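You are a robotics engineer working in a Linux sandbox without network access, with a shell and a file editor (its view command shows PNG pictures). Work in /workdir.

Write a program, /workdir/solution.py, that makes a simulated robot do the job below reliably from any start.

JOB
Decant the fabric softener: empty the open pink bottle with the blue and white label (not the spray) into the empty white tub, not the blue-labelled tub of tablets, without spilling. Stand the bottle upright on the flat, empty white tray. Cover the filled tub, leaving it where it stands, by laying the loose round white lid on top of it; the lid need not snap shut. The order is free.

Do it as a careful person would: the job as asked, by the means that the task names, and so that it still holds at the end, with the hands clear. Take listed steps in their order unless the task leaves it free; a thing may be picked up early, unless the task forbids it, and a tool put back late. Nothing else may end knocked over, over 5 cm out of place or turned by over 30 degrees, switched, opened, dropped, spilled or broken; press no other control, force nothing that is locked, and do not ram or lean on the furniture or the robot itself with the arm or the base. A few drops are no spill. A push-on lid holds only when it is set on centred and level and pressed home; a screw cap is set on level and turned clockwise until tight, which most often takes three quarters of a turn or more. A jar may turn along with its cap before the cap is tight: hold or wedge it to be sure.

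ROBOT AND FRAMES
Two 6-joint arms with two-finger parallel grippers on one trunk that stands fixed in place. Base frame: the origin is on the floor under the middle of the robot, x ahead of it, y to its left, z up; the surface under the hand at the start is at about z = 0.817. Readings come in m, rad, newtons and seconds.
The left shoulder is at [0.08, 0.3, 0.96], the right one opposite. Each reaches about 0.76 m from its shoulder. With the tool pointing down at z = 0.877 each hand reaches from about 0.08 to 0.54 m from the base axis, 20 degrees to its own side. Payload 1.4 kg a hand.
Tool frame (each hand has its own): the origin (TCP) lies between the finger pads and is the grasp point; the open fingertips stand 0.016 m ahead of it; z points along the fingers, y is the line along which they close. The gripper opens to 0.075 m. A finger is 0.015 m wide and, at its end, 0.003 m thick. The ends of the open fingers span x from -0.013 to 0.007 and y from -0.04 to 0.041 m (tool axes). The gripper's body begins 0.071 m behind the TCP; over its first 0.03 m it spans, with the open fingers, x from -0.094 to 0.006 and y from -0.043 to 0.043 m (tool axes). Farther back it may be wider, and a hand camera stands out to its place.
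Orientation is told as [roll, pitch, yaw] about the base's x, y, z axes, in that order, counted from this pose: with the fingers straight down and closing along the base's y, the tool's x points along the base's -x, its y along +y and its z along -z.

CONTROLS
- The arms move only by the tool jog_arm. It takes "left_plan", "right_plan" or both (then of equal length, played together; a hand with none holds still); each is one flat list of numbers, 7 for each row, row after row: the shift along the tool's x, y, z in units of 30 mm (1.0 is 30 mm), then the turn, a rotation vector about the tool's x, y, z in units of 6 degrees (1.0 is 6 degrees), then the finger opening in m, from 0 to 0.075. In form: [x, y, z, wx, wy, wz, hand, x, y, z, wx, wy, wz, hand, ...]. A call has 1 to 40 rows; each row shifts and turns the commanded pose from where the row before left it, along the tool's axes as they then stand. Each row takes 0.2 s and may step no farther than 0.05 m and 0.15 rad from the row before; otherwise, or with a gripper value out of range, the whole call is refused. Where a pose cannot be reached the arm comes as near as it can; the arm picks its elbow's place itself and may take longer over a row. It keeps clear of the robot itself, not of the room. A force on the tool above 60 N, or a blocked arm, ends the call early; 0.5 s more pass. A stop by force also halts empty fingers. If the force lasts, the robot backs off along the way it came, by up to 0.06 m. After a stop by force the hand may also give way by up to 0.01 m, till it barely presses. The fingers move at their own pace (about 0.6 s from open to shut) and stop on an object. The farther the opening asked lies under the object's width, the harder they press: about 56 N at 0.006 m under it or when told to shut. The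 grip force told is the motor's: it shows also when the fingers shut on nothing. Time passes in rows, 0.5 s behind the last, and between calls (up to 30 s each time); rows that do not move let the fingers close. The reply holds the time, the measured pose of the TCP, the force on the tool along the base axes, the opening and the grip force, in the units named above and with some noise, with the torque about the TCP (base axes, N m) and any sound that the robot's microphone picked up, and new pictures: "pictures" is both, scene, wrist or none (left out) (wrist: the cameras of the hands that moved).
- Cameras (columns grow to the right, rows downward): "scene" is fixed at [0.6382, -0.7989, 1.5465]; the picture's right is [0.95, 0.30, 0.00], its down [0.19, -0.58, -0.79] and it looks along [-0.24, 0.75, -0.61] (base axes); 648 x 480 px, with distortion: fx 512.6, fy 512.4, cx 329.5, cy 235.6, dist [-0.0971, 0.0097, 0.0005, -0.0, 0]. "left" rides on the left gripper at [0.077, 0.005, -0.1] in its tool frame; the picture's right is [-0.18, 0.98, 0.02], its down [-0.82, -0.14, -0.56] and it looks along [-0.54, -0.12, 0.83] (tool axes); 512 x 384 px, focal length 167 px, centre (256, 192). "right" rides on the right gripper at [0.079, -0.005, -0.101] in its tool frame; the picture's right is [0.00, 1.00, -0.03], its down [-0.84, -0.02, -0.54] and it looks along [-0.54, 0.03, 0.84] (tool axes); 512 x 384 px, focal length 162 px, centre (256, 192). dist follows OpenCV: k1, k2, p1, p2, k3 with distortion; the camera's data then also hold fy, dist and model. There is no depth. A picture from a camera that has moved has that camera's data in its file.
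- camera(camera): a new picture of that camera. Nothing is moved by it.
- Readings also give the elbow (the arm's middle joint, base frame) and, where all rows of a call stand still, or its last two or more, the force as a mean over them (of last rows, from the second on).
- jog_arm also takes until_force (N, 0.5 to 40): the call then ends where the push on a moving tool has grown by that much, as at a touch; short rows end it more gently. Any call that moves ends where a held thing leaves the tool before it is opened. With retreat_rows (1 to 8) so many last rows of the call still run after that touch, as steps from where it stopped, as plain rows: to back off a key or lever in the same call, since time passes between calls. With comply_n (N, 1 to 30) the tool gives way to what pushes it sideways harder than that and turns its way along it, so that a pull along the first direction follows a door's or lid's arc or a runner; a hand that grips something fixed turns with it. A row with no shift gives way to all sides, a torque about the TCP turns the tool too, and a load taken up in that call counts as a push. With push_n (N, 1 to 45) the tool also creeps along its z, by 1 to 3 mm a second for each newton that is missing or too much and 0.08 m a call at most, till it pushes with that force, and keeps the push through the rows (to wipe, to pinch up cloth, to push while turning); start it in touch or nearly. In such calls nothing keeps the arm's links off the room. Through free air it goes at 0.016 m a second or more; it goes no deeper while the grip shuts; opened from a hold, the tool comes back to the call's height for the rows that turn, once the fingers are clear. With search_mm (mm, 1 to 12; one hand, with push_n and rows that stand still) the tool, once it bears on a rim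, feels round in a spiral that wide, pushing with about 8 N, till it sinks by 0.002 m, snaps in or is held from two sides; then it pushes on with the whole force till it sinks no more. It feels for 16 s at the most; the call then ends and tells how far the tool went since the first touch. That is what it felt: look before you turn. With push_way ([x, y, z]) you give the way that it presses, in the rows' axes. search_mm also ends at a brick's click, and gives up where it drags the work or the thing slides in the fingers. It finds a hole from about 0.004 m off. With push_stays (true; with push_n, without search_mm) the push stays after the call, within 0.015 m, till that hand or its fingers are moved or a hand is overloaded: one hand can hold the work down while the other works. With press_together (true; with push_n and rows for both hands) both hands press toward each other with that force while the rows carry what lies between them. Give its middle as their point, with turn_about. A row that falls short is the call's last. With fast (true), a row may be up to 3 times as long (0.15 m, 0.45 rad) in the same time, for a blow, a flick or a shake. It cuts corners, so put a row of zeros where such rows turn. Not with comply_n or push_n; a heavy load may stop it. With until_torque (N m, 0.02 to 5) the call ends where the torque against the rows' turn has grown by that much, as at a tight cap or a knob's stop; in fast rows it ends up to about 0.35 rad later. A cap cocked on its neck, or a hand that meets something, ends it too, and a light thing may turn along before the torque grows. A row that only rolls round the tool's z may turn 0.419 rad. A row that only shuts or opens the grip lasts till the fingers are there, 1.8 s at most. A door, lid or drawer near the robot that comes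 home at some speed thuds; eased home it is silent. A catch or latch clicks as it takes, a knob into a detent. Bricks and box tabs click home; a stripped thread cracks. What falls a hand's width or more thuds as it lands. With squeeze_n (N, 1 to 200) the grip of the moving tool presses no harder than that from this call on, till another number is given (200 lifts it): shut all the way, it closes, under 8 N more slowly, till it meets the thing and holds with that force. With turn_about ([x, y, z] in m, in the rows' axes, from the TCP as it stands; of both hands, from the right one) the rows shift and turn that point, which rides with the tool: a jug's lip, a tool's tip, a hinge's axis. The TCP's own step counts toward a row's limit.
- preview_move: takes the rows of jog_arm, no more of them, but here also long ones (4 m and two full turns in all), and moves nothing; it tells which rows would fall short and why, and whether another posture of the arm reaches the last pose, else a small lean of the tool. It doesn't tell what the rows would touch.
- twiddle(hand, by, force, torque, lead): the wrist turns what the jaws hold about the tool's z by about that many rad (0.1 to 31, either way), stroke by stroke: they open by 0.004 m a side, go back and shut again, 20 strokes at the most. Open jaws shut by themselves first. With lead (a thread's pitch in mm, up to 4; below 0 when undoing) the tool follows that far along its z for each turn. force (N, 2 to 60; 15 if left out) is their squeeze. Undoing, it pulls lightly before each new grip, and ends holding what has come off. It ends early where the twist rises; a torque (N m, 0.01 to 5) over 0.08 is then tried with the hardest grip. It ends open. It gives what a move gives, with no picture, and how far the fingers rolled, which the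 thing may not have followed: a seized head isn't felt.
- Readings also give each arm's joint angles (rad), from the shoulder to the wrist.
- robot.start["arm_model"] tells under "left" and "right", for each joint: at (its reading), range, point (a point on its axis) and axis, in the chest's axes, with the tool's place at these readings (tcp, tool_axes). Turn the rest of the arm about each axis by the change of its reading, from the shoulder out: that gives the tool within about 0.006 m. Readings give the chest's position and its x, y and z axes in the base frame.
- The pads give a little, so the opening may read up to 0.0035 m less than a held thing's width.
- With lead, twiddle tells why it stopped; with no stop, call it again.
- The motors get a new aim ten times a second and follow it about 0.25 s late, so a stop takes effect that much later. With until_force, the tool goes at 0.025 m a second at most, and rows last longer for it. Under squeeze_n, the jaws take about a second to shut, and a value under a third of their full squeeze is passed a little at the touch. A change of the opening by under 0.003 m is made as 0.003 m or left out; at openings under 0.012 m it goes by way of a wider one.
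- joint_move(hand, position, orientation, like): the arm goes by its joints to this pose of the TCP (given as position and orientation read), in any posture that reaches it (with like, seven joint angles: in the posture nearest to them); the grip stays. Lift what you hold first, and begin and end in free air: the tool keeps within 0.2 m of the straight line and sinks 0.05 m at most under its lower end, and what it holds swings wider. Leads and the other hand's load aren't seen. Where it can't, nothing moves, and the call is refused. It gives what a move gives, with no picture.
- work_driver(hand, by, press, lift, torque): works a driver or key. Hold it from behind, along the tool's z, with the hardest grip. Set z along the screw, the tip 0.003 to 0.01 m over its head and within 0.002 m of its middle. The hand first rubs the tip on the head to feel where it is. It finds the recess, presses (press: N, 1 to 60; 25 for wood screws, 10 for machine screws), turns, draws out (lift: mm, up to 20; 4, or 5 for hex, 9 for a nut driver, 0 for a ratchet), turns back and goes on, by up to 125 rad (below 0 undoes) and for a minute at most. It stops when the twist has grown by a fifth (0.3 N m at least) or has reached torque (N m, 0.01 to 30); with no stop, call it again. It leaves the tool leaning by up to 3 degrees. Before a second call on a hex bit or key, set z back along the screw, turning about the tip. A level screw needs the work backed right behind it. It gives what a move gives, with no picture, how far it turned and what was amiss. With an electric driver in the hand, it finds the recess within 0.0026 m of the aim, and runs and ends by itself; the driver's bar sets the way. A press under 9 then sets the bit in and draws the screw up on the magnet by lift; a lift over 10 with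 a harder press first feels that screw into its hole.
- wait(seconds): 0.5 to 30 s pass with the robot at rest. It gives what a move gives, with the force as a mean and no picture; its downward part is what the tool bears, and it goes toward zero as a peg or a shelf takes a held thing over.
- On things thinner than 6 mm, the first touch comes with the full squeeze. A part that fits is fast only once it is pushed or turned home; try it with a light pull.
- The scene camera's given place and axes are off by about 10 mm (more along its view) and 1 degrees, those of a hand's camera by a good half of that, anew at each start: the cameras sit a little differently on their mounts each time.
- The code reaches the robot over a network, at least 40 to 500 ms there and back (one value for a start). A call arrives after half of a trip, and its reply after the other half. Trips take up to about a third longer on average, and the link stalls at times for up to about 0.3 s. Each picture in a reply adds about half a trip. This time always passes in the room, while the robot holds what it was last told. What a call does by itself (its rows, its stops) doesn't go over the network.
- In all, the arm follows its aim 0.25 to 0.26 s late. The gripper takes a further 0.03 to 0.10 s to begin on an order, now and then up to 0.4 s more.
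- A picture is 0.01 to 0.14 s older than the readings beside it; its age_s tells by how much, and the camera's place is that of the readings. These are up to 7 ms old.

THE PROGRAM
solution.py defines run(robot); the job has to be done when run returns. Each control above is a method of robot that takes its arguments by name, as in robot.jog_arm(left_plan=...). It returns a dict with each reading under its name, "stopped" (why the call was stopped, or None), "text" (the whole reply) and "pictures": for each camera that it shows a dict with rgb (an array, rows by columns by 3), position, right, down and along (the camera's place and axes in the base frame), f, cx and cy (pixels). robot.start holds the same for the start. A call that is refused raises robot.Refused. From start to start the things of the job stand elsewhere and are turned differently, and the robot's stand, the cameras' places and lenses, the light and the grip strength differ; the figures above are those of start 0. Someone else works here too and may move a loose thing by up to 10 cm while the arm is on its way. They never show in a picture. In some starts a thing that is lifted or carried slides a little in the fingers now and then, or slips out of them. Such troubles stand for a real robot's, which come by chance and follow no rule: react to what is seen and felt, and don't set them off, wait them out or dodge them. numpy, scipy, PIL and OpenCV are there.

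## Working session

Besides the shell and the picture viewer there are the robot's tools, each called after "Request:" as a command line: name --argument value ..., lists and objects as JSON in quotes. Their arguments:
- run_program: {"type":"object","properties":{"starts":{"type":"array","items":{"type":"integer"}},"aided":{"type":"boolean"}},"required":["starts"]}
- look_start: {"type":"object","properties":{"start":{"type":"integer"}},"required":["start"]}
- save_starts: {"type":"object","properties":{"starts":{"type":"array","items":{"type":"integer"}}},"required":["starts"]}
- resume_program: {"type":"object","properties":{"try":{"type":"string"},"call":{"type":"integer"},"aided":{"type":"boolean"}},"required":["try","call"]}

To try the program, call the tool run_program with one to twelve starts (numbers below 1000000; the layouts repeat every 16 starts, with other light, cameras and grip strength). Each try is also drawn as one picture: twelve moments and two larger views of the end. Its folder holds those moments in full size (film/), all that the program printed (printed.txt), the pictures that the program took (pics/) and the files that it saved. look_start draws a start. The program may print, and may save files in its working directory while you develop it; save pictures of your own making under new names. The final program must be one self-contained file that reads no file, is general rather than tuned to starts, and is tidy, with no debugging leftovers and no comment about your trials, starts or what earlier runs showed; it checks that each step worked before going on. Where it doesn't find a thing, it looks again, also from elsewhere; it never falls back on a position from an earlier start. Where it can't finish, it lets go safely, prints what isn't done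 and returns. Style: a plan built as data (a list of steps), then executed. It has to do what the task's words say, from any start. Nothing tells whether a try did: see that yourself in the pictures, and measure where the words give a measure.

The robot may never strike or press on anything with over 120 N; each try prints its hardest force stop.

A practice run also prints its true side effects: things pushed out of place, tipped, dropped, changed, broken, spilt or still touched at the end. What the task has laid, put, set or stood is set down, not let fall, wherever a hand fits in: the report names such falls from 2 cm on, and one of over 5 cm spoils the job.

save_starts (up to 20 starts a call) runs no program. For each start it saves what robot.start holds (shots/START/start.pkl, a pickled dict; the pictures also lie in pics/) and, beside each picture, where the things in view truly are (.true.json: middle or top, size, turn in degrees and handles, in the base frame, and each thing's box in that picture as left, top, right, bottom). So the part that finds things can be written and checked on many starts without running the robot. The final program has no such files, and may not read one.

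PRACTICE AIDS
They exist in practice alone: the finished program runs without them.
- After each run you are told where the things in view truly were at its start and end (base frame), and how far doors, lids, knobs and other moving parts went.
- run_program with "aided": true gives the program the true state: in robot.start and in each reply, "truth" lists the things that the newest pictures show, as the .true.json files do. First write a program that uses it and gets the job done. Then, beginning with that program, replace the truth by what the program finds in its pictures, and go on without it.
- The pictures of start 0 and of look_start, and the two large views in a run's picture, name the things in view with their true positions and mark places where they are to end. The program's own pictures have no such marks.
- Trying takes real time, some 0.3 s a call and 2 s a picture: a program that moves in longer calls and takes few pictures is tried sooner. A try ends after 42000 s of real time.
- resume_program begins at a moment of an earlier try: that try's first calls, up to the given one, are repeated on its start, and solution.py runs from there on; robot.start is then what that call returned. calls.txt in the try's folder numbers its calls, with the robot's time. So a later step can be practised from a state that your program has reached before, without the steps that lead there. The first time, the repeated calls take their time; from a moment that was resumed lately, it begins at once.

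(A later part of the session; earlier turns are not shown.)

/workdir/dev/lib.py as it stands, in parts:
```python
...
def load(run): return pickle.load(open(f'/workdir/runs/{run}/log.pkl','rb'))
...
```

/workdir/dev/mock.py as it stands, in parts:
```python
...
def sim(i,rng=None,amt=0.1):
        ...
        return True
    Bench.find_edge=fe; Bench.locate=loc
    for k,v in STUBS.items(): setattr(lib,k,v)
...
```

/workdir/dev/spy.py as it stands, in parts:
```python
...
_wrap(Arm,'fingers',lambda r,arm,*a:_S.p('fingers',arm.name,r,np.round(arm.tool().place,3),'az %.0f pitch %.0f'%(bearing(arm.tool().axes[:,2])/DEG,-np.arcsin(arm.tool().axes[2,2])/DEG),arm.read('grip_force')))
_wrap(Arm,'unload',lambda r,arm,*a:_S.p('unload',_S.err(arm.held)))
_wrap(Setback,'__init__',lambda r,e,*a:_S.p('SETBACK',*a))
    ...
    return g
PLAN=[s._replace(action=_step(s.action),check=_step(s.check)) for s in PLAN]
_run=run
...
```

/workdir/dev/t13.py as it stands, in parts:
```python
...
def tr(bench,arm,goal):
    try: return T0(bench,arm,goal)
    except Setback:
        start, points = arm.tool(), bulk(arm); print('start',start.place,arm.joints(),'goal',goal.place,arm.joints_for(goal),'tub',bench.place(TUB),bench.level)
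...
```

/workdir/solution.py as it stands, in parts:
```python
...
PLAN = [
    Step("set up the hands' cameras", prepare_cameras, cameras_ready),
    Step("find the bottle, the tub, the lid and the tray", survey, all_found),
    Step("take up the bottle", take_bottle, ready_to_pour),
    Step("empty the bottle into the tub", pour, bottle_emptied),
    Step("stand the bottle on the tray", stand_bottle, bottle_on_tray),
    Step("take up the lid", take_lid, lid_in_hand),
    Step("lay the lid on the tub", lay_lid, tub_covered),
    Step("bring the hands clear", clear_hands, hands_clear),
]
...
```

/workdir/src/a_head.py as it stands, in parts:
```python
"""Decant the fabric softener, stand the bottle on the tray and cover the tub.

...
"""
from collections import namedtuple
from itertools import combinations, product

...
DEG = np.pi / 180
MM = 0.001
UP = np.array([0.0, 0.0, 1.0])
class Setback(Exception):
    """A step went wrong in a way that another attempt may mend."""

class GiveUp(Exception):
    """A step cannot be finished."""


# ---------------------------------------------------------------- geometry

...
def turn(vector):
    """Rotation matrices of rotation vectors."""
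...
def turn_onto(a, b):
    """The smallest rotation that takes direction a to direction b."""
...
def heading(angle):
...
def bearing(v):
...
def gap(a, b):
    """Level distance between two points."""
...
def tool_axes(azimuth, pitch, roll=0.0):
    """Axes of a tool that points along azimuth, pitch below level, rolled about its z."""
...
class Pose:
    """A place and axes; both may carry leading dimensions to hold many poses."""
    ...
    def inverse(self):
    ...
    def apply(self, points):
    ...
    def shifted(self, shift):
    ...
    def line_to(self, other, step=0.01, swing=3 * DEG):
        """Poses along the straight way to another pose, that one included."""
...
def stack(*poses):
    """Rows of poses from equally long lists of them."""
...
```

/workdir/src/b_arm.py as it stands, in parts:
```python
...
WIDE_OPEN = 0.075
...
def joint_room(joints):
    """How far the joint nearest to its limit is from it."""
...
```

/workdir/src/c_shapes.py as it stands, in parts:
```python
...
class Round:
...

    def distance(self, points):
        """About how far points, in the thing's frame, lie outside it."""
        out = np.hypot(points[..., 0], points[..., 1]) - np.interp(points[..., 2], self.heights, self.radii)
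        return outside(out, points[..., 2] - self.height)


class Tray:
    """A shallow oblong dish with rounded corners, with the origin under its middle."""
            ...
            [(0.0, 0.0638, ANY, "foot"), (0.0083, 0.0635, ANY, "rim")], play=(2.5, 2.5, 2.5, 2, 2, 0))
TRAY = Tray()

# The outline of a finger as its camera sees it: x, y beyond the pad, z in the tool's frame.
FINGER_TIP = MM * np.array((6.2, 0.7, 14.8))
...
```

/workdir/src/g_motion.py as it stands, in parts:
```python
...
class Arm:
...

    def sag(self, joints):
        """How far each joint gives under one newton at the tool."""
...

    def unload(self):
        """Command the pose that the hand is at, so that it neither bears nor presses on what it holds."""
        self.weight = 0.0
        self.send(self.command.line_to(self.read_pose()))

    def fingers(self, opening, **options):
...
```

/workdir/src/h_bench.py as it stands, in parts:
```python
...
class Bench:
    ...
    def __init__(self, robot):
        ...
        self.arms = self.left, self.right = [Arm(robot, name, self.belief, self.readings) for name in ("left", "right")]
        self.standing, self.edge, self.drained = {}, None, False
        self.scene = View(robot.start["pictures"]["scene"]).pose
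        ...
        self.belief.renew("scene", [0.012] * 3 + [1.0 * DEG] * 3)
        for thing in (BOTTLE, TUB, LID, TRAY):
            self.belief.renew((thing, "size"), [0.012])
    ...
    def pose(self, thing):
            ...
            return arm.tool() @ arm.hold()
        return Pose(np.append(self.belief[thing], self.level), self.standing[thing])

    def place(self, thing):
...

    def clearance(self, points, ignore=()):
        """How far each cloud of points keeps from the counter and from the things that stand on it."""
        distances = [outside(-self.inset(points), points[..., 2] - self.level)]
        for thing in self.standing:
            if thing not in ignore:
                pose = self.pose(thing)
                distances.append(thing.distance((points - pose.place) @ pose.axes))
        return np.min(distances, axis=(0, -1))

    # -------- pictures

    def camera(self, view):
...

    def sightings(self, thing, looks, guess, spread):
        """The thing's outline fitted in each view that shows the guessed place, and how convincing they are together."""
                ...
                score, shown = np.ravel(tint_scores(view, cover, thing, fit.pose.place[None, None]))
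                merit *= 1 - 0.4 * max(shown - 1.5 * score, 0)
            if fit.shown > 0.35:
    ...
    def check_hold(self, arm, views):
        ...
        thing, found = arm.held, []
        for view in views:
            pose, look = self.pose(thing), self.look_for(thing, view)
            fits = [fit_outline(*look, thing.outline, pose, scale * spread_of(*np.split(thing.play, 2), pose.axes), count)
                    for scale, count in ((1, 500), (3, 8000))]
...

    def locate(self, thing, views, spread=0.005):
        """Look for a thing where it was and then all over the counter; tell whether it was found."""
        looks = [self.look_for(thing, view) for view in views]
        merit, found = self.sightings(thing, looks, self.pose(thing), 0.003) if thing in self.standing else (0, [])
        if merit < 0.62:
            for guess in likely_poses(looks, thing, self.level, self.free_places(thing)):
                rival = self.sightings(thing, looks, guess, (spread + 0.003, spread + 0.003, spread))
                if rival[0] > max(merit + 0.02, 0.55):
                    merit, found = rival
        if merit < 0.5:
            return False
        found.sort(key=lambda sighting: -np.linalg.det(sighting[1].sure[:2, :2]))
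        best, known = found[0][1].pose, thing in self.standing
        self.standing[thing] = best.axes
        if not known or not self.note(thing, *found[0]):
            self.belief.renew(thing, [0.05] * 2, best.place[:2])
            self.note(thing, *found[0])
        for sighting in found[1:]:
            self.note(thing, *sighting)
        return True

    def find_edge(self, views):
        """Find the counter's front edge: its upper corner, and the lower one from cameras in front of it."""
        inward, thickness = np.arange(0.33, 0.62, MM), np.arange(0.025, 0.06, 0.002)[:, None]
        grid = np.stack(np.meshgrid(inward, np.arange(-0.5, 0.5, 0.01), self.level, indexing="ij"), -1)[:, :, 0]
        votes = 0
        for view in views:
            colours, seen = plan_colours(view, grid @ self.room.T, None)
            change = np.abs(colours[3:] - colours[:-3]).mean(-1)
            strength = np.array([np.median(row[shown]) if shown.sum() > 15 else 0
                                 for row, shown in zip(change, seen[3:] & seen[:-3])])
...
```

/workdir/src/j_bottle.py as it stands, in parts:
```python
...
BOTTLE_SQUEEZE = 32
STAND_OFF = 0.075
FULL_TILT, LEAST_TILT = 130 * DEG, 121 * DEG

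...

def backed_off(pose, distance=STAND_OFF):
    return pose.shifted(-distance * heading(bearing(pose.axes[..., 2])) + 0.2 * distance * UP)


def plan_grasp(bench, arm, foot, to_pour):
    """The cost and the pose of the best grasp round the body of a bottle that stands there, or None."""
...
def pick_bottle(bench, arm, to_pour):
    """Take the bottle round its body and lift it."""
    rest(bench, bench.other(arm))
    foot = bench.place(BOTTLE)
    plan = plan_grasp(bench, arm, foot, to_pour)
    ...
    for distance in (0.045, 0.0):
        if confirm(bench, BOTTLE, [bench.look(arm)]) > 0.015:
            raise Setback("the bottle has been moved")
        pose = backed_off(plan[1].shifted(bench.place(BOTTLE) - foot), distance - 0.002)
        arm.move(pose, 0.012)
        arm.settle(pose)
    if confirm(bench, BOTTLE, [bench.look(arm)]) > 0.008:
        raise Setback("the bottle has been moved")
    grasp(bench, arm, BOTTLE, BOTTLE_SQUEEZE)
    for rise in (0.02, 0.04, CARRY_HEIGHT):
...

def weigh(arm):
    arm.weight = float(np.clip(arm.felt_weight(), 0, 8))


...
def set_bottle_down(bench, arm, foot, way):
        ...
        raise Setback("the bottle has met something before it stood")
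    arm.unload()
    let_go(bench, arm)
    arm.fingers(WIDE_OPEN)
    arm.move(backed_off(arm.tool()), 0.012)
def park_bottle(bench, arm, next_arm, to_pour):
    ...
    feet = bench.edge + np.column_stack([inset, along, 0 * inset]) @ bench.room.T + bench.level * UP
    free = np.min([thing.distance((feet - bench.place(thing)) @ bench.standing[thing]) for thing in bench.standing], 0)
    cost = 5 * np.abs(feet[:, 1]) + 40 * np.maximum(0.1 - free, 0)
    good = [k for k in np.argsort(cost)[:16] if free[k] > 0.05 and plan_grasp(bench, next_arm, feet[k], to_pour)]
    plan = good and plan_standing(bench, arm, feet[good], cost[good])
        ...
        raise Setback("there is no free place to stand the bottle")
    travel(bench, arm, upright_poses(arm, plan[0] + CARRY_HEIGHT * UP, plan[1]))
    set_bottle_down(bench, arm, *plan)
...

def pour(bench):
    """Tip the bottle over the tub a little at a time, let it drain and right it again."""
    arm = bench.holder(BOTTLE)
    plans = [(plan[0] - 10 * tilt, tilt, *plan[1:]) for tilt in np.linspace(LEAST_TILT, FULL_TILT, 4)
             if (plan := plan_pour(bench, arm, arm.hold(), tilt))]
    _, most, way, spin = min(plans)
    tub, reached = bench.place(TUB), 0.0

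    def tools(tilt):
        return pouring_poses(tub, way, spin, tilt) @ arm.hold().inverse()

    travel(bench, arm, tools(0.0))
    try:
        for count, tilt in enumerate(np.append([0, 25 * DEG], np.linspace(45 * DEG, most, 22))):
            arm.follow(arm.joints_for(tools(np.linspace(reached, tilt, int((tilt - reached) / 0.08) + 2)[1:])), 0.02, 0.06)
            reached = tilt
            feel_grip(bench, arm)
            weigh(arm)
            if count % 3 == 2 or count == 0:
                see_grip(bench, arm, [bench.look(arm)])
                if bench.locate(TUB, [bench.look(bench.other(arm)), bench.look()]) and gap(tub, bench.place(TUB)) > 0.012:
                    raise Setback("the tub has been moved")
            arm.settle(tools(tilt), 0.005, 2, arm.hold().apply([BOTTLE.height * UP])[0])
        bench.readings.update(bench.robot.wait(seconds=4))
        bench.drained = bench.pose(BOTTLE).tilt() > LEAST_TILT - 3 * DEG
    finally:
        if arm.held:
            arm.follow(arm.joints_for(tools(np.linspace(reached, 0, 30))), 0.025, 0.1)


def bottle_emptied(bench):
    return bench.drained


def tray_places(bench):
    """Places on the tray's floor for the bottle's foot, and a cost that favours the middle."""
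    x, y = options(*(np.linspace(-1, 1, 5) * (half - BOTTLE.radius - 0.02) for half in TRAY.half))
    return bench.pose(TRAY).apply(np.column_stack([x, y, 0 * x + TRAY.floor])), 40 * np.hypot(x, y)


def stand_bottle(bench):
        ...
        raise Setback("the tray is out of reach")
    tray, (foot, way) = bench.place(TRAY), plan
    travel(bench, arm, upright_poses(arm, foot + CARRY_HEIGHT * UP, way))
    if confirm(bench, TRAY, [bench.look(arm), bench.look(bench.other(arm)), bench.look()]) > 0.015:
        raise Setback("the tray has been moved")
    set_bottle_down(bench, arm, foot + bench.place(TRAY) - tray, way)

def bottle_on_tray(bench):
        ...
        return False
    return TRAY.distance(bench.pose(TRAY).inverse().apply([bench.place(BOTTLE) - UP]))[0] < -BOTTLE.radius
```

```bash
cd /workdir && python3 - <<'E'
import re
def sub(f,a,b,n=1):
    s=open('src/'+f).read(); assert s.count(a)>=1,(f,a); assert n!=1 or s.count(a)==1,(f,a,s.count(a)); open('src/'+f,'w').write(s.replace(a,b))
sub('a_head.py','from collections import namedtuple\nfrom itertools import combinations, product','from collections import Counter, namedtuple\nfrom itertools import product')
sub('a_head.py','''class GiveUp(Exception):
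    """A step cannot be finished."""


''','')
# ---- motion
sub('g_motion.py','''    def unload(self):
        """Command the pose that the hand is at, so that it neither bears nor presses on what it holds."""
        self.weight = 0.0
        self.send(self.command.line_to(self.read_pose()))
''','''    def bear(self, weight):
        """Where the hand rests on something, let it carry this weight; below zero it presses down."""
        joints, self.weight = self.joints(), weight
        self.send(self.command.line_to(arm_chain(self.side, joints - weight * self.sag(joints))[1]))
''')
sub('g_motion.py','''    def sag(self, joints):''','''    def distance(self, points):
        """About how far points lie from the hand and the forearm."""
        _, elbow, _, bend, wrist = arm_chain(self.side, self.joints())[0]
        balls = (self.tool().apply([-0.09 * UP])[0], 0.11), (wrist, 0.05), (bend, 0.06), ((elbow + bend) / 2, 0.07)
        return np.min([np.linalg.norm(points - middle, axis=-1) - radius for middle, radius in balls], 0)

    def sag(self, joints):''')
# ---- bench
sub('h_bench.py','''        return Pose(np.append(self.belief[thing], self.level), self.standing[thing])
''','''        return self.standing[thing].shifted(np.append(self.belief[thing], self.level))

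    def stand(self, thing, pose, doubt):
        """Count a thing as standing in this pose."""
        self.standing[thing] = Pose((pose.place[2] - self.level) * UP, pose.axes)
        self.belief.renew(thing, [doubt] * 2, pose.place[:2])
''')
sub('h_bench.py','''    def clearance(self, points, ignore=()):
        """How far each cloud of points keeps from the counter and from the things that stand on it."""
        distances = [outside(-self.inset(points), points[..., 2] - self.level)]
        for thing in self.standing:
            if thing not in ignore:
                pose = self.pose(thing)
                distances.append(thing.distance((points - pose.place) @ pose.axes))
        return np.min(distances, axis=(0, -1))
''','''    def distance(self, thing, points):
        pose = self.pose(thing)
        return thing.distance((points - pose.place) @ pose.axes)

    def clearance(self, points, ignore=(), arm=None):
        """How far each cloud of points keeps from the counter, from what stands on it and from an arm with its load."""
        distances = [outside(-self.inset(points), points[..., 2] - self.level)]
        distances += [self.distance(thing, points) for thing in self.standing if thing not in ignore]
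        if arm:
            distances += [arm.distance(points)] + ([self.distance(arm.held, points)] if arm.held else [])
        return np.min(distances, axis=(0, -1))
''')
sub('h_bench.py','''    def sightings(self, thing, looks, guess, spread):''','''    def sightings(self, thing, looks, guess, spread, tint_weight):''')
sub('h_bench.py','merit *= 1 - 0.4 * max(','merit *= 1 - tint_weight * max(')
s=open('src/h_bench.py').read()
a=s.index('    def locate('); b=s.index('    def find_edge')
s=s[:a]+'''    def locate(self, thing, views, spread=0.005):
        """Look for a thing where it was and then all over the counter; tell whether it was found."""
        looks = [self.look_for(thing, view) for view in views]
        known = [self.pose(thing)] if thing in self.standing else []
        merit, found = self.sightings(thing, looks, known[0], 0.003, 0.15) if known else (0, [])
        base = known and known[0]
        if merit < 0.62:
            for guess in [*known, *likely_poses(looks, thing, self.level, self.free_places(thing))]:
                rival = self.sightings(thing, looks, guess, (spread + 0.003, spread + 0.003, spread), 0.4)
                if rival[0] > max(merit + 0.02, 0.55):
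                    (merit, found), base = rival, guess
        if merit < 0.5:
            return False
        found.sort(key=lambda sighting: -np.linalg.det(sighting[1].sure[:2, :2]))
        best = found[0][1].pose
        if not known or abs(base.place[2] - known[0].place[2]) > 0.01 or not self.note(thing, *found[0]):
            self.stand(thing, Pose([*best.place[:2], base.place[2]]), 0.05)
            self.note(thing, *found[0])
        self.standing[thing].axes = best.axes
        for sighting in found[1:]:
            self.note(thing, *sighting)
        return True

    def pink_in_tub(self, view):
        """The share of the tub's mouth through which a view shows the softener."""
        mouth = heading(np.arange(24) * np.pi / 12) * np.linspace(0.01, 0.05, 5)[:, None, None] + TUB.height * UP
        match, seen = colour_match(*self.look_for(LID, view), mouth + self.place(TUB), PINK, self.level)
        return np.mean(seen & (match > 0.4))

'''+s[b:]
open('src/h_bench.py','w').write(s)
E
cat > src/i_moves.py <<'E'
# ---------------------------------------------------------------- getting about

CARRY_HEIGHT, STAND_OFF = 0.065, 0.075
DETOURS = sorted(product((0.0, 0.04, 0.07, 0.1, 0.15, 0.22), (0.0, 0.05, 0.11), (0.0, 0.05, 0.11)), key=sum)


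def bulk(arm):
    """Points on the hand and on what it holds, in the tool's frame."""
    hand = skin(hand_parts(max(arm.asked, arm.read("opening"))))
    return np.vstack([hand, arm.hold().apply(arm.held.cloud)]) if arm.held else hand


def options(*choices):
    """Every combination of the choices, one array for each."""
    return box(*choices).T


def choose(bench, arm, poses, cost, points, ignore=(), least=0.006, beside=None):
    """The index and the cost of the best row of poses that is all in reach and free, or None."""
    room = arm.room(poses).min(1)
    rows = np.flatnonzero(room > 0.02)
    cost = cost[rows] + 100 * np.maximum(0.16 - room[rows], 0) ** 2
    rows, cost = (values[np.argsort(cost)[:300]] for values in (rows, cost))
    free = bench.clearance(poses[rows].apply(points), ignore, beside).min(1)
    cost = np.where(free > least, cost + 100 * np.maximum(least + 0.015 - free, 0), np.inf)
    return (rows[cost.argmin()], cost.min()) if np.isfinite(cost).any() else None


def routes(arm, start, goal):
    """The direct way, then ever longer ones that rise and draw in toward the shoulder."""
    yield start, goal
    high = max(start.place[2], goal.place[2])
    for rise, *pulls in DETOURS:
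        yield start, *(end.shifted((high + rise - end.place[2]) * UP - pull * heading(arm.azimuth(end.place)))
                       for end, pull in zip((start, goal), pulls)), goal


def travel(bench, arm, goal):
    """Take the hand to a pose through free air."""
    start, points, other = arm.tool(), bulk(arm), bench.other(arm)
    at_ends = min(bench.clearance(end.apply(points), (), other) for end in (start, goal))
    for wanted in (min(0.03, at_ends - 0.003), min(0.012, at_ends - 0.006)):
        for route, straight in product(routes(arm, start, goal), (False, True)):
            path = np.vstack([arm.joints_for(a.line_to(b)) if straight else
                              np.linspace(arm.joints_for(a), arm.joints_for(b), 30) for a, b in zip(route, route[1:])])
            tools = arm.tool(path)
            upright = arm.held is not BOTTLE or (tools @ arm.hold()).tilt().max() < bench.pose(BOTTLE).tilt() + 8 * DEG
            in_reach = joint_room(path).min() > min(joint_room(arm.joints()), 0) - 0.02
            if upright and in_reach and bench.clearance(tools.apply(points), (), other).min() > wanted:
                return arm.follow(path, *((0.025, 0.1) if arm.held else (0.045, 0.14)))
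    raise Setback(f"the {arm.name} hand has no free way")


def backed_off(pose, distance=STAND_OFF):
    return pose.shifted(-distance * heading(bearing(pose.axes[..., 2])) + 0.2 * distance * UP)


def rest_pose(arm):
    return Pose([0.30, 0.38 * arm.side, 1.05], tool_axes(-15 * DEG * arm.side, 58 * DEG))


def survey_poses(arm):
    """Poses high over the counter's edge, from which the hand's camera overlooks it."""
    return [Pose([x, y * arm.side, z], tool_axes(azimuth * DEG * arm.side, pitch * DEG)) for x, y, z, azimuth, pitch in
            ((0.45, 0.20, 1.075, -14, 63), (0.47, 0.36, 1.08, -5, 58), (0.50, 0.17, 1.09, -16, 52))]


def rest(bench, arm):
    if np.linalg.norm(arm.tool().place - rest_pose(arm).place) > 0.02:
        travel(bench, arm, rest_pose(arm))


def look_over(bench, arm, place, short, height):
    """Bring an empty hand about so far short of a place and so high over the counter, and look."""
    back, rise, pitch = options(np.arange(0, 0.25, 0.02), np.arange(0, 0.16, 0.03), np.arange(40, 76, 5) * DEG)
    way, arm.asked = arm.azimuth(place), WIDE_OPEN
    places = np.append(place[:2], bench.level) - np.outer(short + back, heading(way)) + np.outer(height + rise, UP)
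    poses = Pose(places, tool_axes(way, pitch))
    best = choose(bench, arm, poses[:, None], 20 * (back + rise) + np.abs(pitch - 65 * DEG), bulk(arm),
                  least=0.025, beside=bench.other(arm))
    travel(bench, arm, poses[best[0]] if best else rest_pose(arm))
    return bench.look(arm)


def confirm(bench, thing, views, within=np.inf):
    """See the thing again, and make sure that it is within so far of where it was taken to be."""
    before = bench.place(thing)
    if not bench.locate(thing, views):
        raise Setback(f"the {thing.name} is not where it was")
    if gap(before, bench.place(thing)) > within:
        raise Setback(f"the {thing.name} has been moved")


def grasp(bench, arm, thing, squeeze):
    """Shut the fingers on a thing that stands between them."""
    pose = bench.pose(thing)
    arm.fingers(0.0, squeeze_n=squeeze)
    arm.held, arm.first_hold = thing, arm.tool().inverse() @ pose
    bench.belief.renew((arm.name, "hold"), thing.play)
    del bench.standing[thing]
    feel_grip(bench, arm)


def let_go(bench, arm, height=0.0):
    """Count the held thing as standing under the hand, so high over the counter."""
    bench.stand(arm.held, Pose([*bench.place(arm.held)[:2], bench.level + height]), 0.004)
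    arm.held, arm.weight = None, 0.0


def feel_grip(bench, arm):
    thing = arm.held
    if arm.read("opening") < 0.002:
        let_go(bench, arm)
        raise Setback(f"the {thing.name} is not in the fingers")


def see_grip(bench, arm, views):
    feel_grip(bench, arm)
    bench.check_hold(arm, views)


# ---------------------------------------------------------------- steps: looking round

def prepare_cameras(bench):
    """Raise both hands and learn how their cameras sit and point."""
    for arm in bench.arms:
        pictures = [bench.robot.start["pictures"][arm.name]]
        for pose in survey_poses(arm):
            if arm.calibrated:
                break
            for goal in (pose, rest_pose(arm)):
                arm.move(goal, 0.045, 0.14)
                pictures.append(bench.picture(arm))
            arm.calibrated = any(bench.calibrate(arm, some) for some in (pictures, pictures[-2:], pictures[-3:-1]))
        bench.look(arm, 10 * DEG)


def cameras_ready(bench):
    return all(arm.calibrated for arm in bench.arms)


def survey(bench):
    """Find everything that is not in a hand, looking from further places while something is missing."""
    missing = [thing for thing in THINGS if not bench.holder(thing)]
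    for poses in zip(*map(survey_poses, bench.arms)):
        views = [bench.look()]
        for arm, pose in zip(bench.arms, poses):
            if bench.edge is None:
                arm.move(pose, 0.045, 0.14)
            elif not arm.held and bench.clearance(pose.apply(bulk(arm)), (), bench.other(arm)) > 0.02:
                travel(bench, arm, pose)
            views.append(bench.look(arm))
        if bench.edge is None:
            bench.find_edge(views)
        missing = [thing for thing in missing if not bench.locate(thing, views, 0.005 if bench.standing else 0.01)]
        if not any(arm.held for arm in bench.arms):
            bench.find_edge(views)
        if not missing:
            return


def all_found(bench):
    return all(thing in bench.standing or bench.holder(thing) for thing in THINGS)


E
python3 - <<'E'
def sub(f,a,b,n=1):
    s=open('src/'+f).read(); assert s.count(a)>=1,(f,a); assert n!=1 or s.count(a)==1,(f,a,s.count(a)); open('src/'+f,'w').write(s.replace(a,b))
sub('c_shapes.py','TRAY = Tray()\n','TRAY = Tray()\nTHINGS = (BOTTLE, TUB, LID, TRAY)\n')
sub('h_bench.py','for thing in (BOTTLE, TUB, LID, TRAY):','for thing in THINGS:')
sub('h_bench.py','''        for view in views:
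            colours, seen = plan_colours(view, grid''','''        for view in views:
            view.pose = self.camera(view)
            colours, seen = plan_colours(view, grid''')
f='j_bottle.py'
sub(f,'STAND_OFF = 0.075\n','')
sub(f,'''def backed_off(pose, distance=STAND_OFF):
    return pose.shifted(-distance * heading(bearing(pose.axes[..., 2])) + 0.2 * distance * UP)


''','')
sub(f,'''        if confirm(bench, BOTTLE, [bench.look(arm)]) > 0.015:
            raise Setback("the bottle has been moved")
''','''        confirm(bench, BOTTLE, [bench.look(arm)], 0.015)
''')
sub(f,'''    if confirm(bench, BOTTLE, [bench.look(arm)]) > 0.008:
        raise Setback("the bottle has been moved")
''','''    confirm(bench, BOTTLE, [bench.look(arm)], 0.008)
''')
sub(f,'''def weigh(arm):
    arm.weight = float(np.clip(arm.felt_weight(), 0, 8))
''','''def weigh(arm, trust=1.0):
    arm.weight += trust * (np.clip(arm.felt_weight(), 0, 8) - arm.weight)
''')
sub(f,'''    arm.unload()
    let_go(bench, arm)
''','''    arm.bear(0.0)
    let_go(bench, arm, foot[2] - bench.level)
''')
sub(f,'''    free = np.min([thing.distance((feet - bench.place(thing)) @ bench.standing[thing]) for thing in bench.standing], 0)
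    cost = 5 * np.abs(feet[:, 1]) + 40 * np.maximum(0.1 - free, 0)
''','''    free = np.min([bench.distance(thing, feet) for thing in bench.standing], 0)
    cost = 5 * np.abs(feet[:, 1]) + 8 * inset + 40 * np.maximum(0.1 - free, 0)
''')
s=open('src/'+f).read()
a=s.index('def pour(bench)'); b=s.index('def tray_places')
s=s[:a]+'''def pour(bench):
    """Tip the bottle over the tub a little at a time, let it drain and right it again."""
    arm = bench.holder(BOTTLE)
    plans = [(plan[0] - 10 * tilt, tilt, *plan[1:]) for tilt in np.linspace(LEAST_TILT, FULL_TILT, 4)
             if (plan := plan_pour(bench, arm, arm.hold(), tilt))]
    _, most, way, spin = min(plans)
    tub, reached, weights = bench.place(TUB), 0.0, []

    def tools(tilt):
        return pouring_poses(tub, way, spin, tilt) @ arm.hold().inverse()

    rest(bench, bench.other(arm))
    travel(bench, arm, tools(0.0))
    try:
        for count, tilt in enumerate(np.append([0, 25 * DEG], np.linspace(45 * DEG, most, 22))):
            tilts = np.linspace(reached, tilt, int((tilt - reached) / 0.08) + 2)[1:]
            arm.follow(arm.joints_for(tools(tilts)), 0.02, 0.06)
            reached = tilt
            feel_grip(bench, arm)
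            weigh(arm, 0.6)
            weights.append(arm.weight)
            if count % 3 == 2 or count == 0:
                see_grip(bench, arm, [bench.look(arm)])
                confirm(bench, TUB, [bench.look(bench.other(arm)), bench.look()], 0.012)
            arm.settle(tools(tilt), 0.005, 2, arm.hold().apply([BOTTLE.height * UP])[0])
        bench.wait(4)
        bench.drained = bench.pose(BOTTLE).tilt() > LEAST_TILT - 3 * DEG
        bench.lightened = np.mean(weights[2:8]) - np.mean(weights[-3:])
    finally:
        if arm.held:
            arm.follow(arm.joints_for(tools(np.linspace(reached, 0, 30))), 0.025, 0.1)


def bottle_emptied(bench):
    """The bottle has hung mouth down over the tub, and it has grown lighter or the tub shows the softener."""
    return bench.drained and (bench.pink_in_tub(bench.look()) > 0.03 or bench.lightened > 1.0)


'''+s[b:]
open('src/'+f,'w').write(s)
sub(f,'''    tray, (foot, way) = bench.place(TRAY), plan
''','''    tray, (foot, way) = bench.place(TRAY), plan
    rest(bench, bench.other(arm))
''')
sub(f,'''    if confirm(bench, TRAY, [bench.look(arm), bench.look(bench.other(arm)), bench.look()]) > 0.015:
        raise Setback("the tray has been moved")
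''','''    confirm(bench, TRAY, bench.look_all(), 0.015)
''')
sub(f,'''    travel(bench, arm, upright_poses(arm, plan[0] + CARRY''','''    rest(bench, bench.other(arm))
    travel(bench, arm, upright_poses(arm, plan[0] + CARRY''')
sub(f,'''    return TRAY.distance(bench.pose(TRAY).inverse().apply([bench.place(BOTTLE) - UP]))[0] < -BOTTLE.radius''','''    return bench.distance(TRAY, bench.place(BOTTLE) - UP) < -BOTTLE.radius''')
sub('h_bench.py','self.standing, self.edge, self.drained = {}, None, False','self.standing, self.edge, self.drained, self.lightened = {}, None, False, 0.0')
sub('h_bench.py','''    # -------- pictures
''','''    def wait(self, seconds):
        self.readings.update(self.robot.wait(seconds=seconds))

    # -------- pictures
''')
E
cat > src/k_lid.py <<'E'
# ---------------------------------------------------------------- steps: the lid

LID_SQUEEZE, LID_OPENING, LID_LEAN, LID_PRESS = 22, 0.036, 8 * DEG, 4.0
LEAST_OVERHANG, GOOD_OVERHANG = 0.018, 0.028


def slide_lid(bench, shift):
    """Slide the lid on what it lies on, with the shut fingertips pressed lightly on its middle."""
    top, plans = bench.place(LID) + (LID.height - 0.002) * UP, []
    swerve, pitch = options(np.arange(-30, 31, 10) * DEG, np.arange(35, 76, 5) * DEG)
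    for arm in bench.arms:
        axes = tool_axes(arm.azimuth(top) + swerve, pitch)
        poses = Pose(top - axes @ FINGER_TIP, axes)
        best = choose(bench, arm, stack(poses, poses.shifted(0.03 * UP), poses.shifted(shift)),
                      np.abs(swerve) - pitch, skin(hand_parts(0.0)), [LID], -0.002)
        plans += [(best[1], arm, poses[best[0]])] if best else []
    if not plans:
        raise Setback("no hand reaches the top of the lid")
    _, arm, pose = min(plans, key=lambda plan: plan[0])
    rest(bench, bench.other(arm))
    travel(bench, arm, pose.shifted(0.03 * UP))
    confirm(bench, LID, [bench.look(arm), bench.look()], 0.012)
    arm.fingers(0.0, squeeze_n=LID_SQUEEZE)
    arm.move(pose, 0.008)
    arm.bear(-LID_PRESS)
    goal = Pose([*(pose.place + shift)[:2], arm.tool().place[2]], pose.axes)
    arm.move(goal, 0.006)
    arm.settle(goal, 0.003, 2, FINGER_TIP)
    arm.bear(0.0)
    arm.move(arm.tool().shifted(0.04 * UP), 0.012)


def overhang(bench):
    return LID.radius - bench.inset(bench.place(LID))


def lid_on_counter(bench):
    return LID in bench.standing and bench.standing[LID].place[2] < TUB.height / 2


def draw_lid_out(bench):
    """Look at the lid from close by and, if no finger would get under it, draw it over the counter's edge."""
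    for slides_left in (2, 1, 0):
        if not lid_on_counter(bench):
            return
        arm = bench.nearer_arm(LID)
        rest(bench, bench.other(arm))
        view = look_over(bench, arm, bench.place(LID), 0.0, 0.13)
        confirm(bench, LID, [view, bench.look()], 0.03)
        if overhang(bench) > 0:
            bench.find_edge([view])
        if lid_at_hand(bench) or not slides_left:
            return
        slide_lid(bench, (overhang(bench) - GOOD_OVERHANG) * bench.room[:, 0])


def lid_at_hand(bench):
    return not lid_on_counter(bench) or overhang(bench) > LEAST_OVERHANG


def plan_pinch(bench, arm):
    """A pose with one finger over and one under the lid's overhanging edge, or None."""
    swerve, pitch, roll = options(np.arange(-48, 49, 4) * DEG, np.arange(4, 31, 2) * DEG, (-np.pi / 2, np.pi / 2))
    inward = bench.room[:, 0]
    edge = bench.place(LID) - LID.radius * inward + LID.height / 2 * UP
    edge += min(0.002, -0.022 - bench.inset(edge)) * inward
    poses = Pose(np.tile(edge, (len(roll), 1)), tool_axes(bearing(inward) + swerve, pitch, roll))
    best = choose(bench, arm, stack(poses, poses.shifted(-0.04 * inward + 0.04 * UP), poses.shifted(-0.03 * inward)),
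                  6 * pitch + np.abs(swerve) + (roll * arm.side > 0), skin(hand_parts(LID_OPENING)), [LID], 0.0)
    return best and poses[best[0]]


def take_lid(bench):
    """Pinch the lid where it overhangs the counter and lift it."""
    if not lid_on_counter(bench):
        return
    arm = bench.nearer_arm(LID)
    lid, pose, inward = bench.place(LID), plan_pinch(bench, arm), bench.room[:, 0]
    if not pose:
        raise Setback("no hand gets at the lid's edge")
    arm.asked = LID_OPENING
    travel(bench, arm, pose.shifted(-0.04 * inward + 0.04 * UP))
    confirm(bench, LID, [bench.look(arm), bench.look()], 0.008)
    pose = pose.shifted(bench.place(LID) - lid)
    for goal in (pose.shifted(-0.03 * inward), pose):
        arm.move(goal, 0.012)
        arm.settle(goal)
    grasp(bench, arm, LID, LID_SQUEEZE)
    hold = arm.first_hold
    pinched = turn_onto(hold.axes[:, 2], [0, np.sign(hold.axes[1, 2]), 0])
    arm.first_hold = Pose(pinched @ hold.place * [1, 0, 1], pinched @ hold.axes) @ Pose(-LID.height / 2 * UP)
    arm.move(pose.shifted(CARRY_HEIGHT * UP), 0.012)
    see_grip(bench, arm, [bench.look(), bench.look(arm)])


def lid_lifted(bench):
    return not lid_on_counter(bench)


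def laying_poses(arm, middle, ways):
    """Tool poses that hold the lid there, leaning down away from the fingers toward each of these headings."""
    spin = ways - bearing(-arm.hold().inverse().place)
    axes = turn(LID_LEAN * np.cross(UP, heading(ways))) @ turn(np.multiply.outer(spin, UP))
    return Pose(middle + 0.004 * heading(ways), axes) @ arm.hold().inverse()


def release_lid(bench, arm, way, height):
    """Open the fingers a little and draw the lower one out from under the lid."""
    arm.fingers(0.017)
    let_go(bench, arm, height)
    arm.move(arm.tool().shifted(-0.05 * heading(way)), 0.005)


def lay_lid(bench):
    """Lay the lid on the tub, far side first, while the other hand's camera watches."""
    arm = bench.holder(LID)
    if not arm:
        return

    def tools(ways):
        return laying_poses(arm, bench.place(TUB) + (TUB.height * bench.size(TUB) + 0.003) * UP, ways)

    watcher = bench.other(arm)
    confirm(bench, TUB, [look_over(bench, watcher, bench.place(TUB), 0.17, 0.22), bench.look()], 0.03)
    ways = arm.azimuth(bench.place(TUB)) + np.arange(-90, 91, 5) * DEG
    poses = stack(tools(ways), tools(ways).shifted(0.04 * UP), tools(ways).shifted(-0.05 * heading(ways)))
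    best = choose(bench, arm, poses, -arm.room(poses).min(1), skin(hand_parts(0.02)), [TUB], beside=watcher)
    if not best:
        raise Setback("the tub is out of reach of the hand that holds the lid")
    way = ways[best[0]]
    travel(bench, arm, tools(way).shifted(0.04 * UP))
    for rise in (0.014, 0.0):
        views = [bench.look(watcher), bench.look(), bench.look(arm)]
        see_grip(bench, arm, views)
        confirm(bench, TUB, views, 0.015)
        pose = tools(way).shifted(rise * UP)
        arm.move(pose, 0.008)
        arm.settle(pose, 1.5 * MM, 5, arm.hold().place)
    release_lid(bench, arm, way, TUB.height - 0.003)
    rest(bench, arm)


def lid_on_tub(bench):
    """The lid is seen on the tub, and no softener shows."""
    views = bench.look_all()
    found = not bench.holder(LID) and bench.locate(LID, views) and not lid_on_counter(bench)
    return found and max(map(bench.pink_in_tub, views)) < 0.1


def centre_lid(bench):
    if not lid_centred(bench):
        slide_lid(bench, (bench.place(TUB) - bench.place(LID)) * [1, 1, 0])
        clear_hands(bench)
        views = [look_over(bench, bench.nearer_arm(TUB), bench.place(TUB), 0.1, 0.22), bench.look()]
        confirm(bench, LID, views)
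        bench.locate(TUB, views)


def lid_centred(bench):
    return gap(bench.place(LID), bench.place(TUB)) < 0.01


E
cat > src/l_plan.py <<'E'
# ---------------------------------------------------------------- steps: getting clear

def withdraw(bench):
    """Feel what the hands still hold, and draw the empty ones back from whatever they are close to."""
    bench.wait(1)
    for arm in bench.arms:
        if arm.held and arm.read("opening") < 0.002:
            let_go(bench, arm)
        if not arm.held:
            arm.weight = 0.0
            if arm.tool().place[2] < bench.level + BOTTLE.height:
                arm.move(arm.tool().shifted(-STAND_OFF * arm.tool().axes[:, 2]), 0.012)
            arm.asked = WIDE_OPEN


def put_things_down(bench):
    """Put whatever the hands hold on a free part of the counter."""
    for arm in bench.arms:
        if arm.held is BOTTLE:
            park_bottle(bench, arm, arm, False)


def clear_hands(bench):
    for arm in bench.arms:
        if not arm.held:
            rest(bench, arm)
            arm.fingers(WIDE_OPEN)


def hands_clear(bench):
    return all(not arm.held and bench.clearance(arm.tool().apply(bulk(arm))) > 0.05 for arm in bench.arms)


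# ---------------------------------------------------------------- the plan

Step = namedtuple("Step", "aim action check again_from")

PLAN = [
    Step("set up the hands' cameras", prepare_cameras, cameras_ready, prepare_cameras),
    Step("find the bottle, the tub, the lid and the tray", survey, all_found, survey),
    Step("take up the bottle", take_bottle, ready_to_pour, take_bottle),
    Step("empty the bottle into the tub", pour, bottle_emptied, take_bottle),
    Step("stand the bottle on the tray", stand_bottle, bottle_on_tray, stand_bottle),
    Step("get at the lid's edge", draw_lid_out, lid_at_hand, draw_lid_out),
    Step("take up the lid", take_lid, lid_lifted, draw_lid_out),
    Step("lay the lid on the tub", lay_lid, lid_on_tub, draw_lid_out),
    Step("centre the lid", centre_lid, lid_centred, draw_lid_out),
    Step("bring the hands clear", clear_hands, hands_clear, clear_hands),
]
RECOVERY = [withdraw, survey]
LAST_RESORT = [withdraw, put_things_down, clear_hands]
MOST_SETBACKS = 4


def attempt(bench, action, check=None):
    """Do an action; tell whether it went through and passed its check."""
    try:
        action(bench)
        return not check or check(bench)
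    except (Setback, bench.robot.Refused) as setback:
        print("Setback:", setback)
        return False


def run(robot):
    bench, index, setbacks = Bench(robot), 0, Counter()
    while index < len(PLAN):
        step = PLAN[index]
        if attempt(bench, step.action, step.check):
            index += 1
            continue
        setbacks[step] += 1
        giving_up = setbacks[step] > MOST_SETBACKS
        if all_found(bench):
            for action in LAST_RESORT if giving_up else RECOVERY:
                attempt(bench, action)
        if giving_up:
            print("Not done:", "; ".join(step.aim for step in PLAN[index:]))
            return
        index = [earlier.action for earlier in PLAN].index(step.again_from)
    print("Done.")
E
sed -i "s/_wrap(Arm,'unload',lambda r,arm,\*a:_S.p('unload',_S.err(arm.held)))/_wrap(Arm,'bear',lambda r,arm,*a:_S.p('bear',a,np.round(arm.tool().place,3),arm.held and _S.err(arm.held)))\n_wrap(Bench,'pink_in_tub',lambda r,b,v:_S.p('pink',v.arm and v.arm.name,'%.2f'%r,'lightened %.1f'%b.lightened))/; s/^PLAN=\[s._replace(action=_step(s.action),check=_step(s.check)) for s in PLAN\]/_W={s.action:_step(s.action) for s in PLAN}; PLAN=[Step(s.aim,_W[s.action],_step(s.check),_W[s.again_from]) for s in PLAN]; RECOVERY=[_step(f) for f in RECOVERY]/" dev/spy.py
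cd dev; sed -i 's/Bench.find_edge=fe; Bench.locate=loc/Bench.find_edge=fe; Bench.locate=loc; Bench.pink_in_tub=lambda b,v:0.05/' mock.py; python3 mock.py $(seq 0 15)
```

```text
0 calls 6 rows 54 0s p.action, step.check):
       ~~~~~~~^^^^^^^^^^^^^^^^^^^^^^^^^^^^^^^^
  File "/workdir/src/l_plan.py", line 58, in attempt
    action(bench)
    ~~~~~~^^^^^^^
  File "/workdir/src/j_bottle.py", line 126, in take_bottle
    if (plan := plan_grasp(bench, arm, bench.place(BOTTLE), True))]
                                       ~~~~~~~~~~~^^^^^^^^
  File "/workdir/src/h_bench.py", line 52, in place
    return self.pose(thing).place
           ~~~~~~~~~^^^^^^^
  File "/workdir/src/h_bench.py", line 44, in pose
    return self.standing[thing].shifted(np.append(self.belief[thing], self.level))
           ^^^^^^^^^^^^^^^^^^^^^^^^^^^^
AttributeError: 'numpy.ndarray' object has no attribute 'shifted'

1 calls 6 rows 54 0s p.action, step.check):
       ~~~~~~~^^^^^^^^^^^^^^^^^^^^^^^^^^^^^^^^
  File "/workdir/src/l_plan.py", line 58, in attempt
    action(bench)
    ~~~~~~^^^^^^^
  File "/workdir/src/j_bottle.py", line 126, in take_bottle
    if (plan := plan_grasp(bench, arm, bench.place(BOTTLE), True))]
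                                       ~~~~~~~~~~~^^^^^^^^
  File "/workdir/src/h_bench.py", line 52, in place
    return self.pose(thing).place
           ~~~~~~~~~^^^^^^^
  File "/workdir/src/h_bench.py", line 44, in pose
    return self.standing[thing].shifted(np.append(self.belief[thing], self.level))
           ^^^^^^^^^^^^^^^^^^^^^^^^^^^^
AttributeError: 'numpy.ndarray' object has no attribute 'shifted'

2 calls 6 rows 54 0s p.action, step.check):
       ~~~~~~~^^^^^^^^^^^^^^^^^^^^^^^^^^^^^^^^
  File "/workdir/src/l_plan.py", line 58, in attempt
    action(bench)
    ~~~~~~^^^^^^^
  File "/workdir/src/j_bottle.py", line 126, in take_bottle
    if (plan := plan_grasp(bench, arm, bench.place(BOTTLE), True))]
                                       ~~~~~~~~~~~^^^^^^^^
  File "/workdir/src/h_bench.py", line 52, in place
    return self.pose(thing).place
           ~~~~~~~~~^^^^^^^
  File "/workdir/src/h_bench.py", line 44, in pose
    return self.standing[thing].shifted(np.append(self.belief[thing], self.level))
           ^^^^^^^^^^^^^^^^^^^^^^^^^^^^
AttributeError: 'numpy.ndarray' object has no attribute 'shifted'

3 calls 6 rows 54 0s p.action, step.check):
       ~~~~~~~^^^^^^^^^^^^^^^^^^^^^^^^^^^^^^^^
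  File "/workdir/src/l_plan.py", line 58, in attempt
    action(bench)
    ~~~~~~^^^^^^^
  File "/workdir/src/j_bottle.py", line 126, in take_bottle
    if (plan := plan_grasp(bench, arm, bench.place(BOTTLE), True))]
                                       ~~~~~~~~~~~^^^^^^^^
  File "/workdir/src/h_bench.py", line 52, in place
    return self.pose(thing).place
           ~~~~~~~~~^^^^^^^
  File "/workdir/src/h_bench.py", line 44, in pose
    return self.standing[thing].shifted(np.append(self.belief[thing], self.level))
           ^^^^^^^^^^^^^^^^^^^^^^^^^^^^
AttributeError: 'numpy.ndarray' object has no attribute 'shifted'

4 calls 6 rows 54 0s p.action, step.check):
       ~~~~~~~^^^^^^^^^^^^^^^^^^^^^^^^^^^^^^^^
  File "/workdir/src/l_plan.py", line 58, in attempt
    action(bench)
    ~~~~~~^^^^^^^
  File "/workdir/src/j_bottle.py", line 126, in take_bottle
    if (plan := plan_grasp(bench, arm, bench.place(BOTTLE), True))]
                                       ~~~~~~~~~~~^^^^^^^^
  File "/workdir/src/h_bench.py", line 52, in place
    return self.pose(thing).place
           ~~~~~~~~~^^^^^^^
  File "/workdir/src/h_bench.py", line 44, in pose
    return self.standing[thing].shifted(np.append(self.belief[thing], self.level))
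           ^^^^^^^^^^^^^^^^^^^^^^^^^^^^
AttributeError: 'numpy.ndarray' object has no attribute 'shifted'

5 calls 6 rows 54 0s p.action, step.check):
       ~~~~~~~^^^^^^^^^^^^^^^^^^^^^^^^^^^^^^^^
  File "/workdir/src/l_plan.py", line 58, in attempt
    action(bench)
    ~~~~~~^^^^^^^
  File "/workdir/src/j_bottle.py", line 126, in take_bottle
    if (plan := plan_grasp(bench, arm, bench.place(BOTTLE), True))]
                                       ~~~~~~~~~~~^^^^^^^^
  File "/workdir/src/h_bench.py", line 52, in place
    return self.pose(thing).place
           ~~~~~~~~~^^^^^^^
  File "/workdir/src/h_bench.py", line 44, in pose
    return self.standing[thing].shifted(np.append(self.belief[thing], self.level))
           ^^^^^^^^^^^^^^^^^^^^^^^^^^^^
AttributeError: 'numpy.ndarray' object has no attribute 'shifted'

6 calls 6 rows 54 0s p.action, step.check):
       ~~~~~~~^^^^^^^^^^^^^^^^^^^^^^^^^^^^^^^^
  File "/workdir/src/l_plan.py", line 58, in attempt
    action(bench)
    ~~~~~~^^^^^^^
  File "/workdir/src/j_bottle.py", line 126, in take_bottle
    if (plan := plan_grasp(bench, arm, bench.place(BOTTLE), True))]
                                       ~~~~~~~~~~~^^^^^^^^
  File "/workdir/src/h_bench.py", line 52, in place
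    return self.pose(thing).place
           ~~~~~~~~~^^^^^^^
  File "/workdir/src/h_bench.py", line 44, in pose
    return self.standing[thing].shifted(np.append(self.belief[thing], self.level))
           ^^^^^^^^^^^^^^^^^^^^^^^^^^^^
AttributeError: 'numpy.ndarray' object has no attribute 'shifted'

7 calls 6 rows 54 0s p.action, step.check):
       ~~~~~~~^^^^^^^^^^^^^^^^^^^^^^^^^^^^^^^^
  File "/workdir/src/l_plan.py", line 58, in attempt
    action(bench)
    ~~~~~~^^^^^^^
  File "/workdir/src/j_bottle.py", line 126, in take_bottle
    if (plan := plan_grasp(bench, arm, bench.place(BOTTLE), True))]
                                       ~~~~~~~~~~~^^^^^^^^
  File "/workdir/src/h_bench.py", line 52, in place
    return self.pose(thing).place
           ~~~~~~~~~^^^^^^^
  File "/workdir/src/h_bench.py", line 44, in pose
    return self.standing[thing].shifted(np.append(self.belief[thing], self.level))
           ^^^^^^^^^^^^^^^^^^^^^^^^^^^^
AttributeError: 'numpy.ndarray' object has no attribute 'shifted'

8 calls 6 rows 54 0s p.action, step.check):
       ~~~~~~~^^^^^^^^^^^^^^^^^^^^^^^^^^^^^^^^
  File "/workdir/src/l_plan.py", line 58, in attempt
    action(bench)
    ~~~~~~^^^^^^^
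  File "/workdir/src/j_bottle.py", line 126, in take_bottle
    if (plan := plan_grasp(bench, arm, bench.place(BOTTLE), True))]
                                       ~~~~~~~~~~~^^^^^^^^
  File "/workdir/src/h_bench.py", line 52, in place
    return self.pose(thing).place
           ~~~~~~~~~^^^^^^^
  File "/workdir/src/h_bench.py", line 44, in pose
    return self.standing[thing].shifted(np.append(self.belief[thing], self.level))
           ^^^^^^^^^^^^^^^^^^^^^^^^^^^^
AttributeError: 'numpy.ndarray' object has no attribute 'shifted'

9 calls 6 rows 54 0s p.action, step.check):
       ~~~~~~~^^^^^^^^^^^^^^^^^^^^^^^^^^^^^^^^
  File "/workdir/src/l_plan.py", line 58, in attempt
    action(bench)
    ~~~~~~^^^^^^^
  File "/workdir/src/j_bottle.py", line 126, in take_bottle
    if (plan := plan_grasp(bench, arm, bench.place(BOTTLE), True))]
                                       ~~~~~~~~~~~^^^^^^^^
  File "/workdir/src/h_bench.py", line 52, in place
    return self.pose(thing).place
           ~~~~~~~~~^^^^^^^
  File "/workdir/src/h_bench.py", line 44, in pose
    return self.standing[thing].shifted(np.append(self.belief[thing], self.level))
           ^^^^^^^^^^^^^^^^^^^^^^^^^^^^
AttributeError: 'numpy.ndarray' object has no attribute 'shifted'

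10 calls 6 rows 54 0s p.action, step.check):
       ~~~~~~~^^^^^^^^^^^^^^^^^^^^^^^^^^^^^^^^
  File "/workdir/src/l_plan.py", line 58, in attempt
    action(bench)
    ~~~~~~^^^^^^^
  File "/workdir/src/j_bottle.py", line 126, in take_bottle
    if (plan := plan_grasp(bench, arm, bench.place(BOTTLE), True))]
                                       ~~~~~~~~~~~^^^^^^^^
  File "/workdir/src/h_bench.py", line 52, in place
    return self.pose(thing).place
           ~~~~~~~~~^^^^^^^
  File "/workdir/src/h_bench.py", line 44, in pose
    return self.standing[thing].shifted(np.append(self.belief[thing], self.level))
           ^^^^^^^^^^^^^^^^^^^^^^^^^^^^
AttributeError: 'numpy.ndarray' object has no attribute 'shifted'

11 calls 6 rows 54 0s p.action, step.check):
       ~~~~~~~^^^^^^^^^^^^^^^^^^^^^^^^^^^^^^^^
  File "/workdir/src/l_plan.py", line 58, in attempt
    action(bench)
    ~~~~~~^^^^^^^
  File "/workdir/src/j_bottle.py", line 126, in take_bottle
    if (plan := plan_grasp(bench, arm, bench.place(BOTTLE), True))]
                                       ~~~~~~~~~~~^^^^^^^^
  File "/workdir/src/h_bench.py", line 52, in place
    return self.pose(thing).place
           ~~~~~~~~~^^^^^^^
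  File "/workdir/src/h_bench.py", line 44, in pose
    return self.standing[thing].shifted(np.append(self.belief[thing], self.level))
           ^^^^^^^^^^^^^^^^^^^^^^^^^^^^
AttributeError: 'numpy.ndarray' object has no attribute 'shifted'

12 calls 6 rows 54 0s p.action, step.check):
       ~~~~~~~^^^^^^^^^^^^^^^^^^^^^^^^^^^^^^^^
  File "/workdir/src/l_plan.py", line 58, in attempt
    action(bench)
    ~~~~~~^^^^^^^
  File "/workdir/src/j_bottle.py", line 126, in take_bottle
    if (plan := plan_grasp(bench, arm, bench.place(BOTTLE), True))]
                                       ~~~~~~~~~~~^^^^^^^^
  File "/workdir/src/h_bench.py", line 52, in place
    return self.pose(thing).place
           ~~~~~~~~~^^^^^^^
  File "/workdir/src/h_bench.py", line 44, in pose
    return self.standing[thing].shifted(np.append(self.belief[thing], self.level))
           ^^^^^^^^^^^^^^^^^^^^^^^^^^^^
AttributeError: 'numpy.ndarray' object has no attribute 'shifted'

13 calls 6 rows 54 0s p.action, step.check):
       ~~~~~~~^^^^^^^^^^^^^^^^^^^^^^^^^^^^^^^^
  File "/workdir/src/l_plan.py", line 58, in attempt
    action(bench)
    ~~~~~~^^^^^^^
  File "/workdir/src/j_bottle.py", line 126, in take_bottle
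    if (plan := plan_grasp(bench, arm, bench.place(BOTTLE), True))]
                                       ~~~~~~~~~~~^^^^^^^^
  File "/workdir/src/h_bench.py", line 52, in place
    return self.pose(thing).place
           ~~~~~~~~~^^^^^^^
  File "/workdir/src/h_bench.py", line 44, in pose
    return self.standing[thing].shifted(np.append(self.belief[thing], self.level))
           ^^^^^^^^^^^^^^^^^^^^^^^^^^^^
AttributeError: 'numpy.ndarray' object has no attribute 'shifted'

14 calls 6 rows 54 0s p.action, step.check):
       ~~~~~~~^^^^^^^^^^^^^^^^^^^^^^^^^^^^^^^^
  File "/workdir/src/l_plan.py", line 58, in attempt
    action(bench)
    ~~~~~~^^^^^^^
  File "/workdir/src/j_bottle.py", line 126, in take_bottle
    if (plan := plan_grasp(bench, arm, bench.place(BOTTLE), True))]
                                       ~~~~~~~~~~~^^^^^^^^
  File "/workdir/src/h_bench.py", line 52, in place
    return self.pose(thing).place
           ~~~~~~~~~^^^^^^^
  File "/workdir/src/h_bench.py", line 44, in pose
    return self.standing[thing].shifted(np.append(self.belief[thing], self.level))
           ^^^^^^^^^^^^^^^^^^^^^^^^^^^^
AttributeError: 'numpy.ndarray' object has no attribute 'shifted'

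15 calls 6 rows 54 0s p.action, step.check):
       ~~~~~~~^^^^^^^^^^^^^^^^^^^^^^^^^^^^^^^^
  File "/workdir/src/l_plan.py", line 58, in attempt
    action(bench)
    ~~~~~~^^^^^^^
  File "/workdir/src/j_bottle.py", line 126, in take_bottle
    if (plan := plan_grasp(bench, arm, bench.place(BOTTLE), True))]
                                       ~~~~~~~~~~~^^^^^^^^
  File "/workdir/src/h_bench.py", line 52, in place
    return self.pose(thing).place
           ~~~~~~~~~^^^^^^^
  File "/workdir/src/h_bench.py", line 44, in pose
    return self.standing[thing].shifted(np.append(self.belief[thing], self.level))
           ^^^^^^^^^^^^^^^^^^^^^^^^^^^^
AttributeError: 'numpy.ndarray' object has no attribute 'shifted'
```

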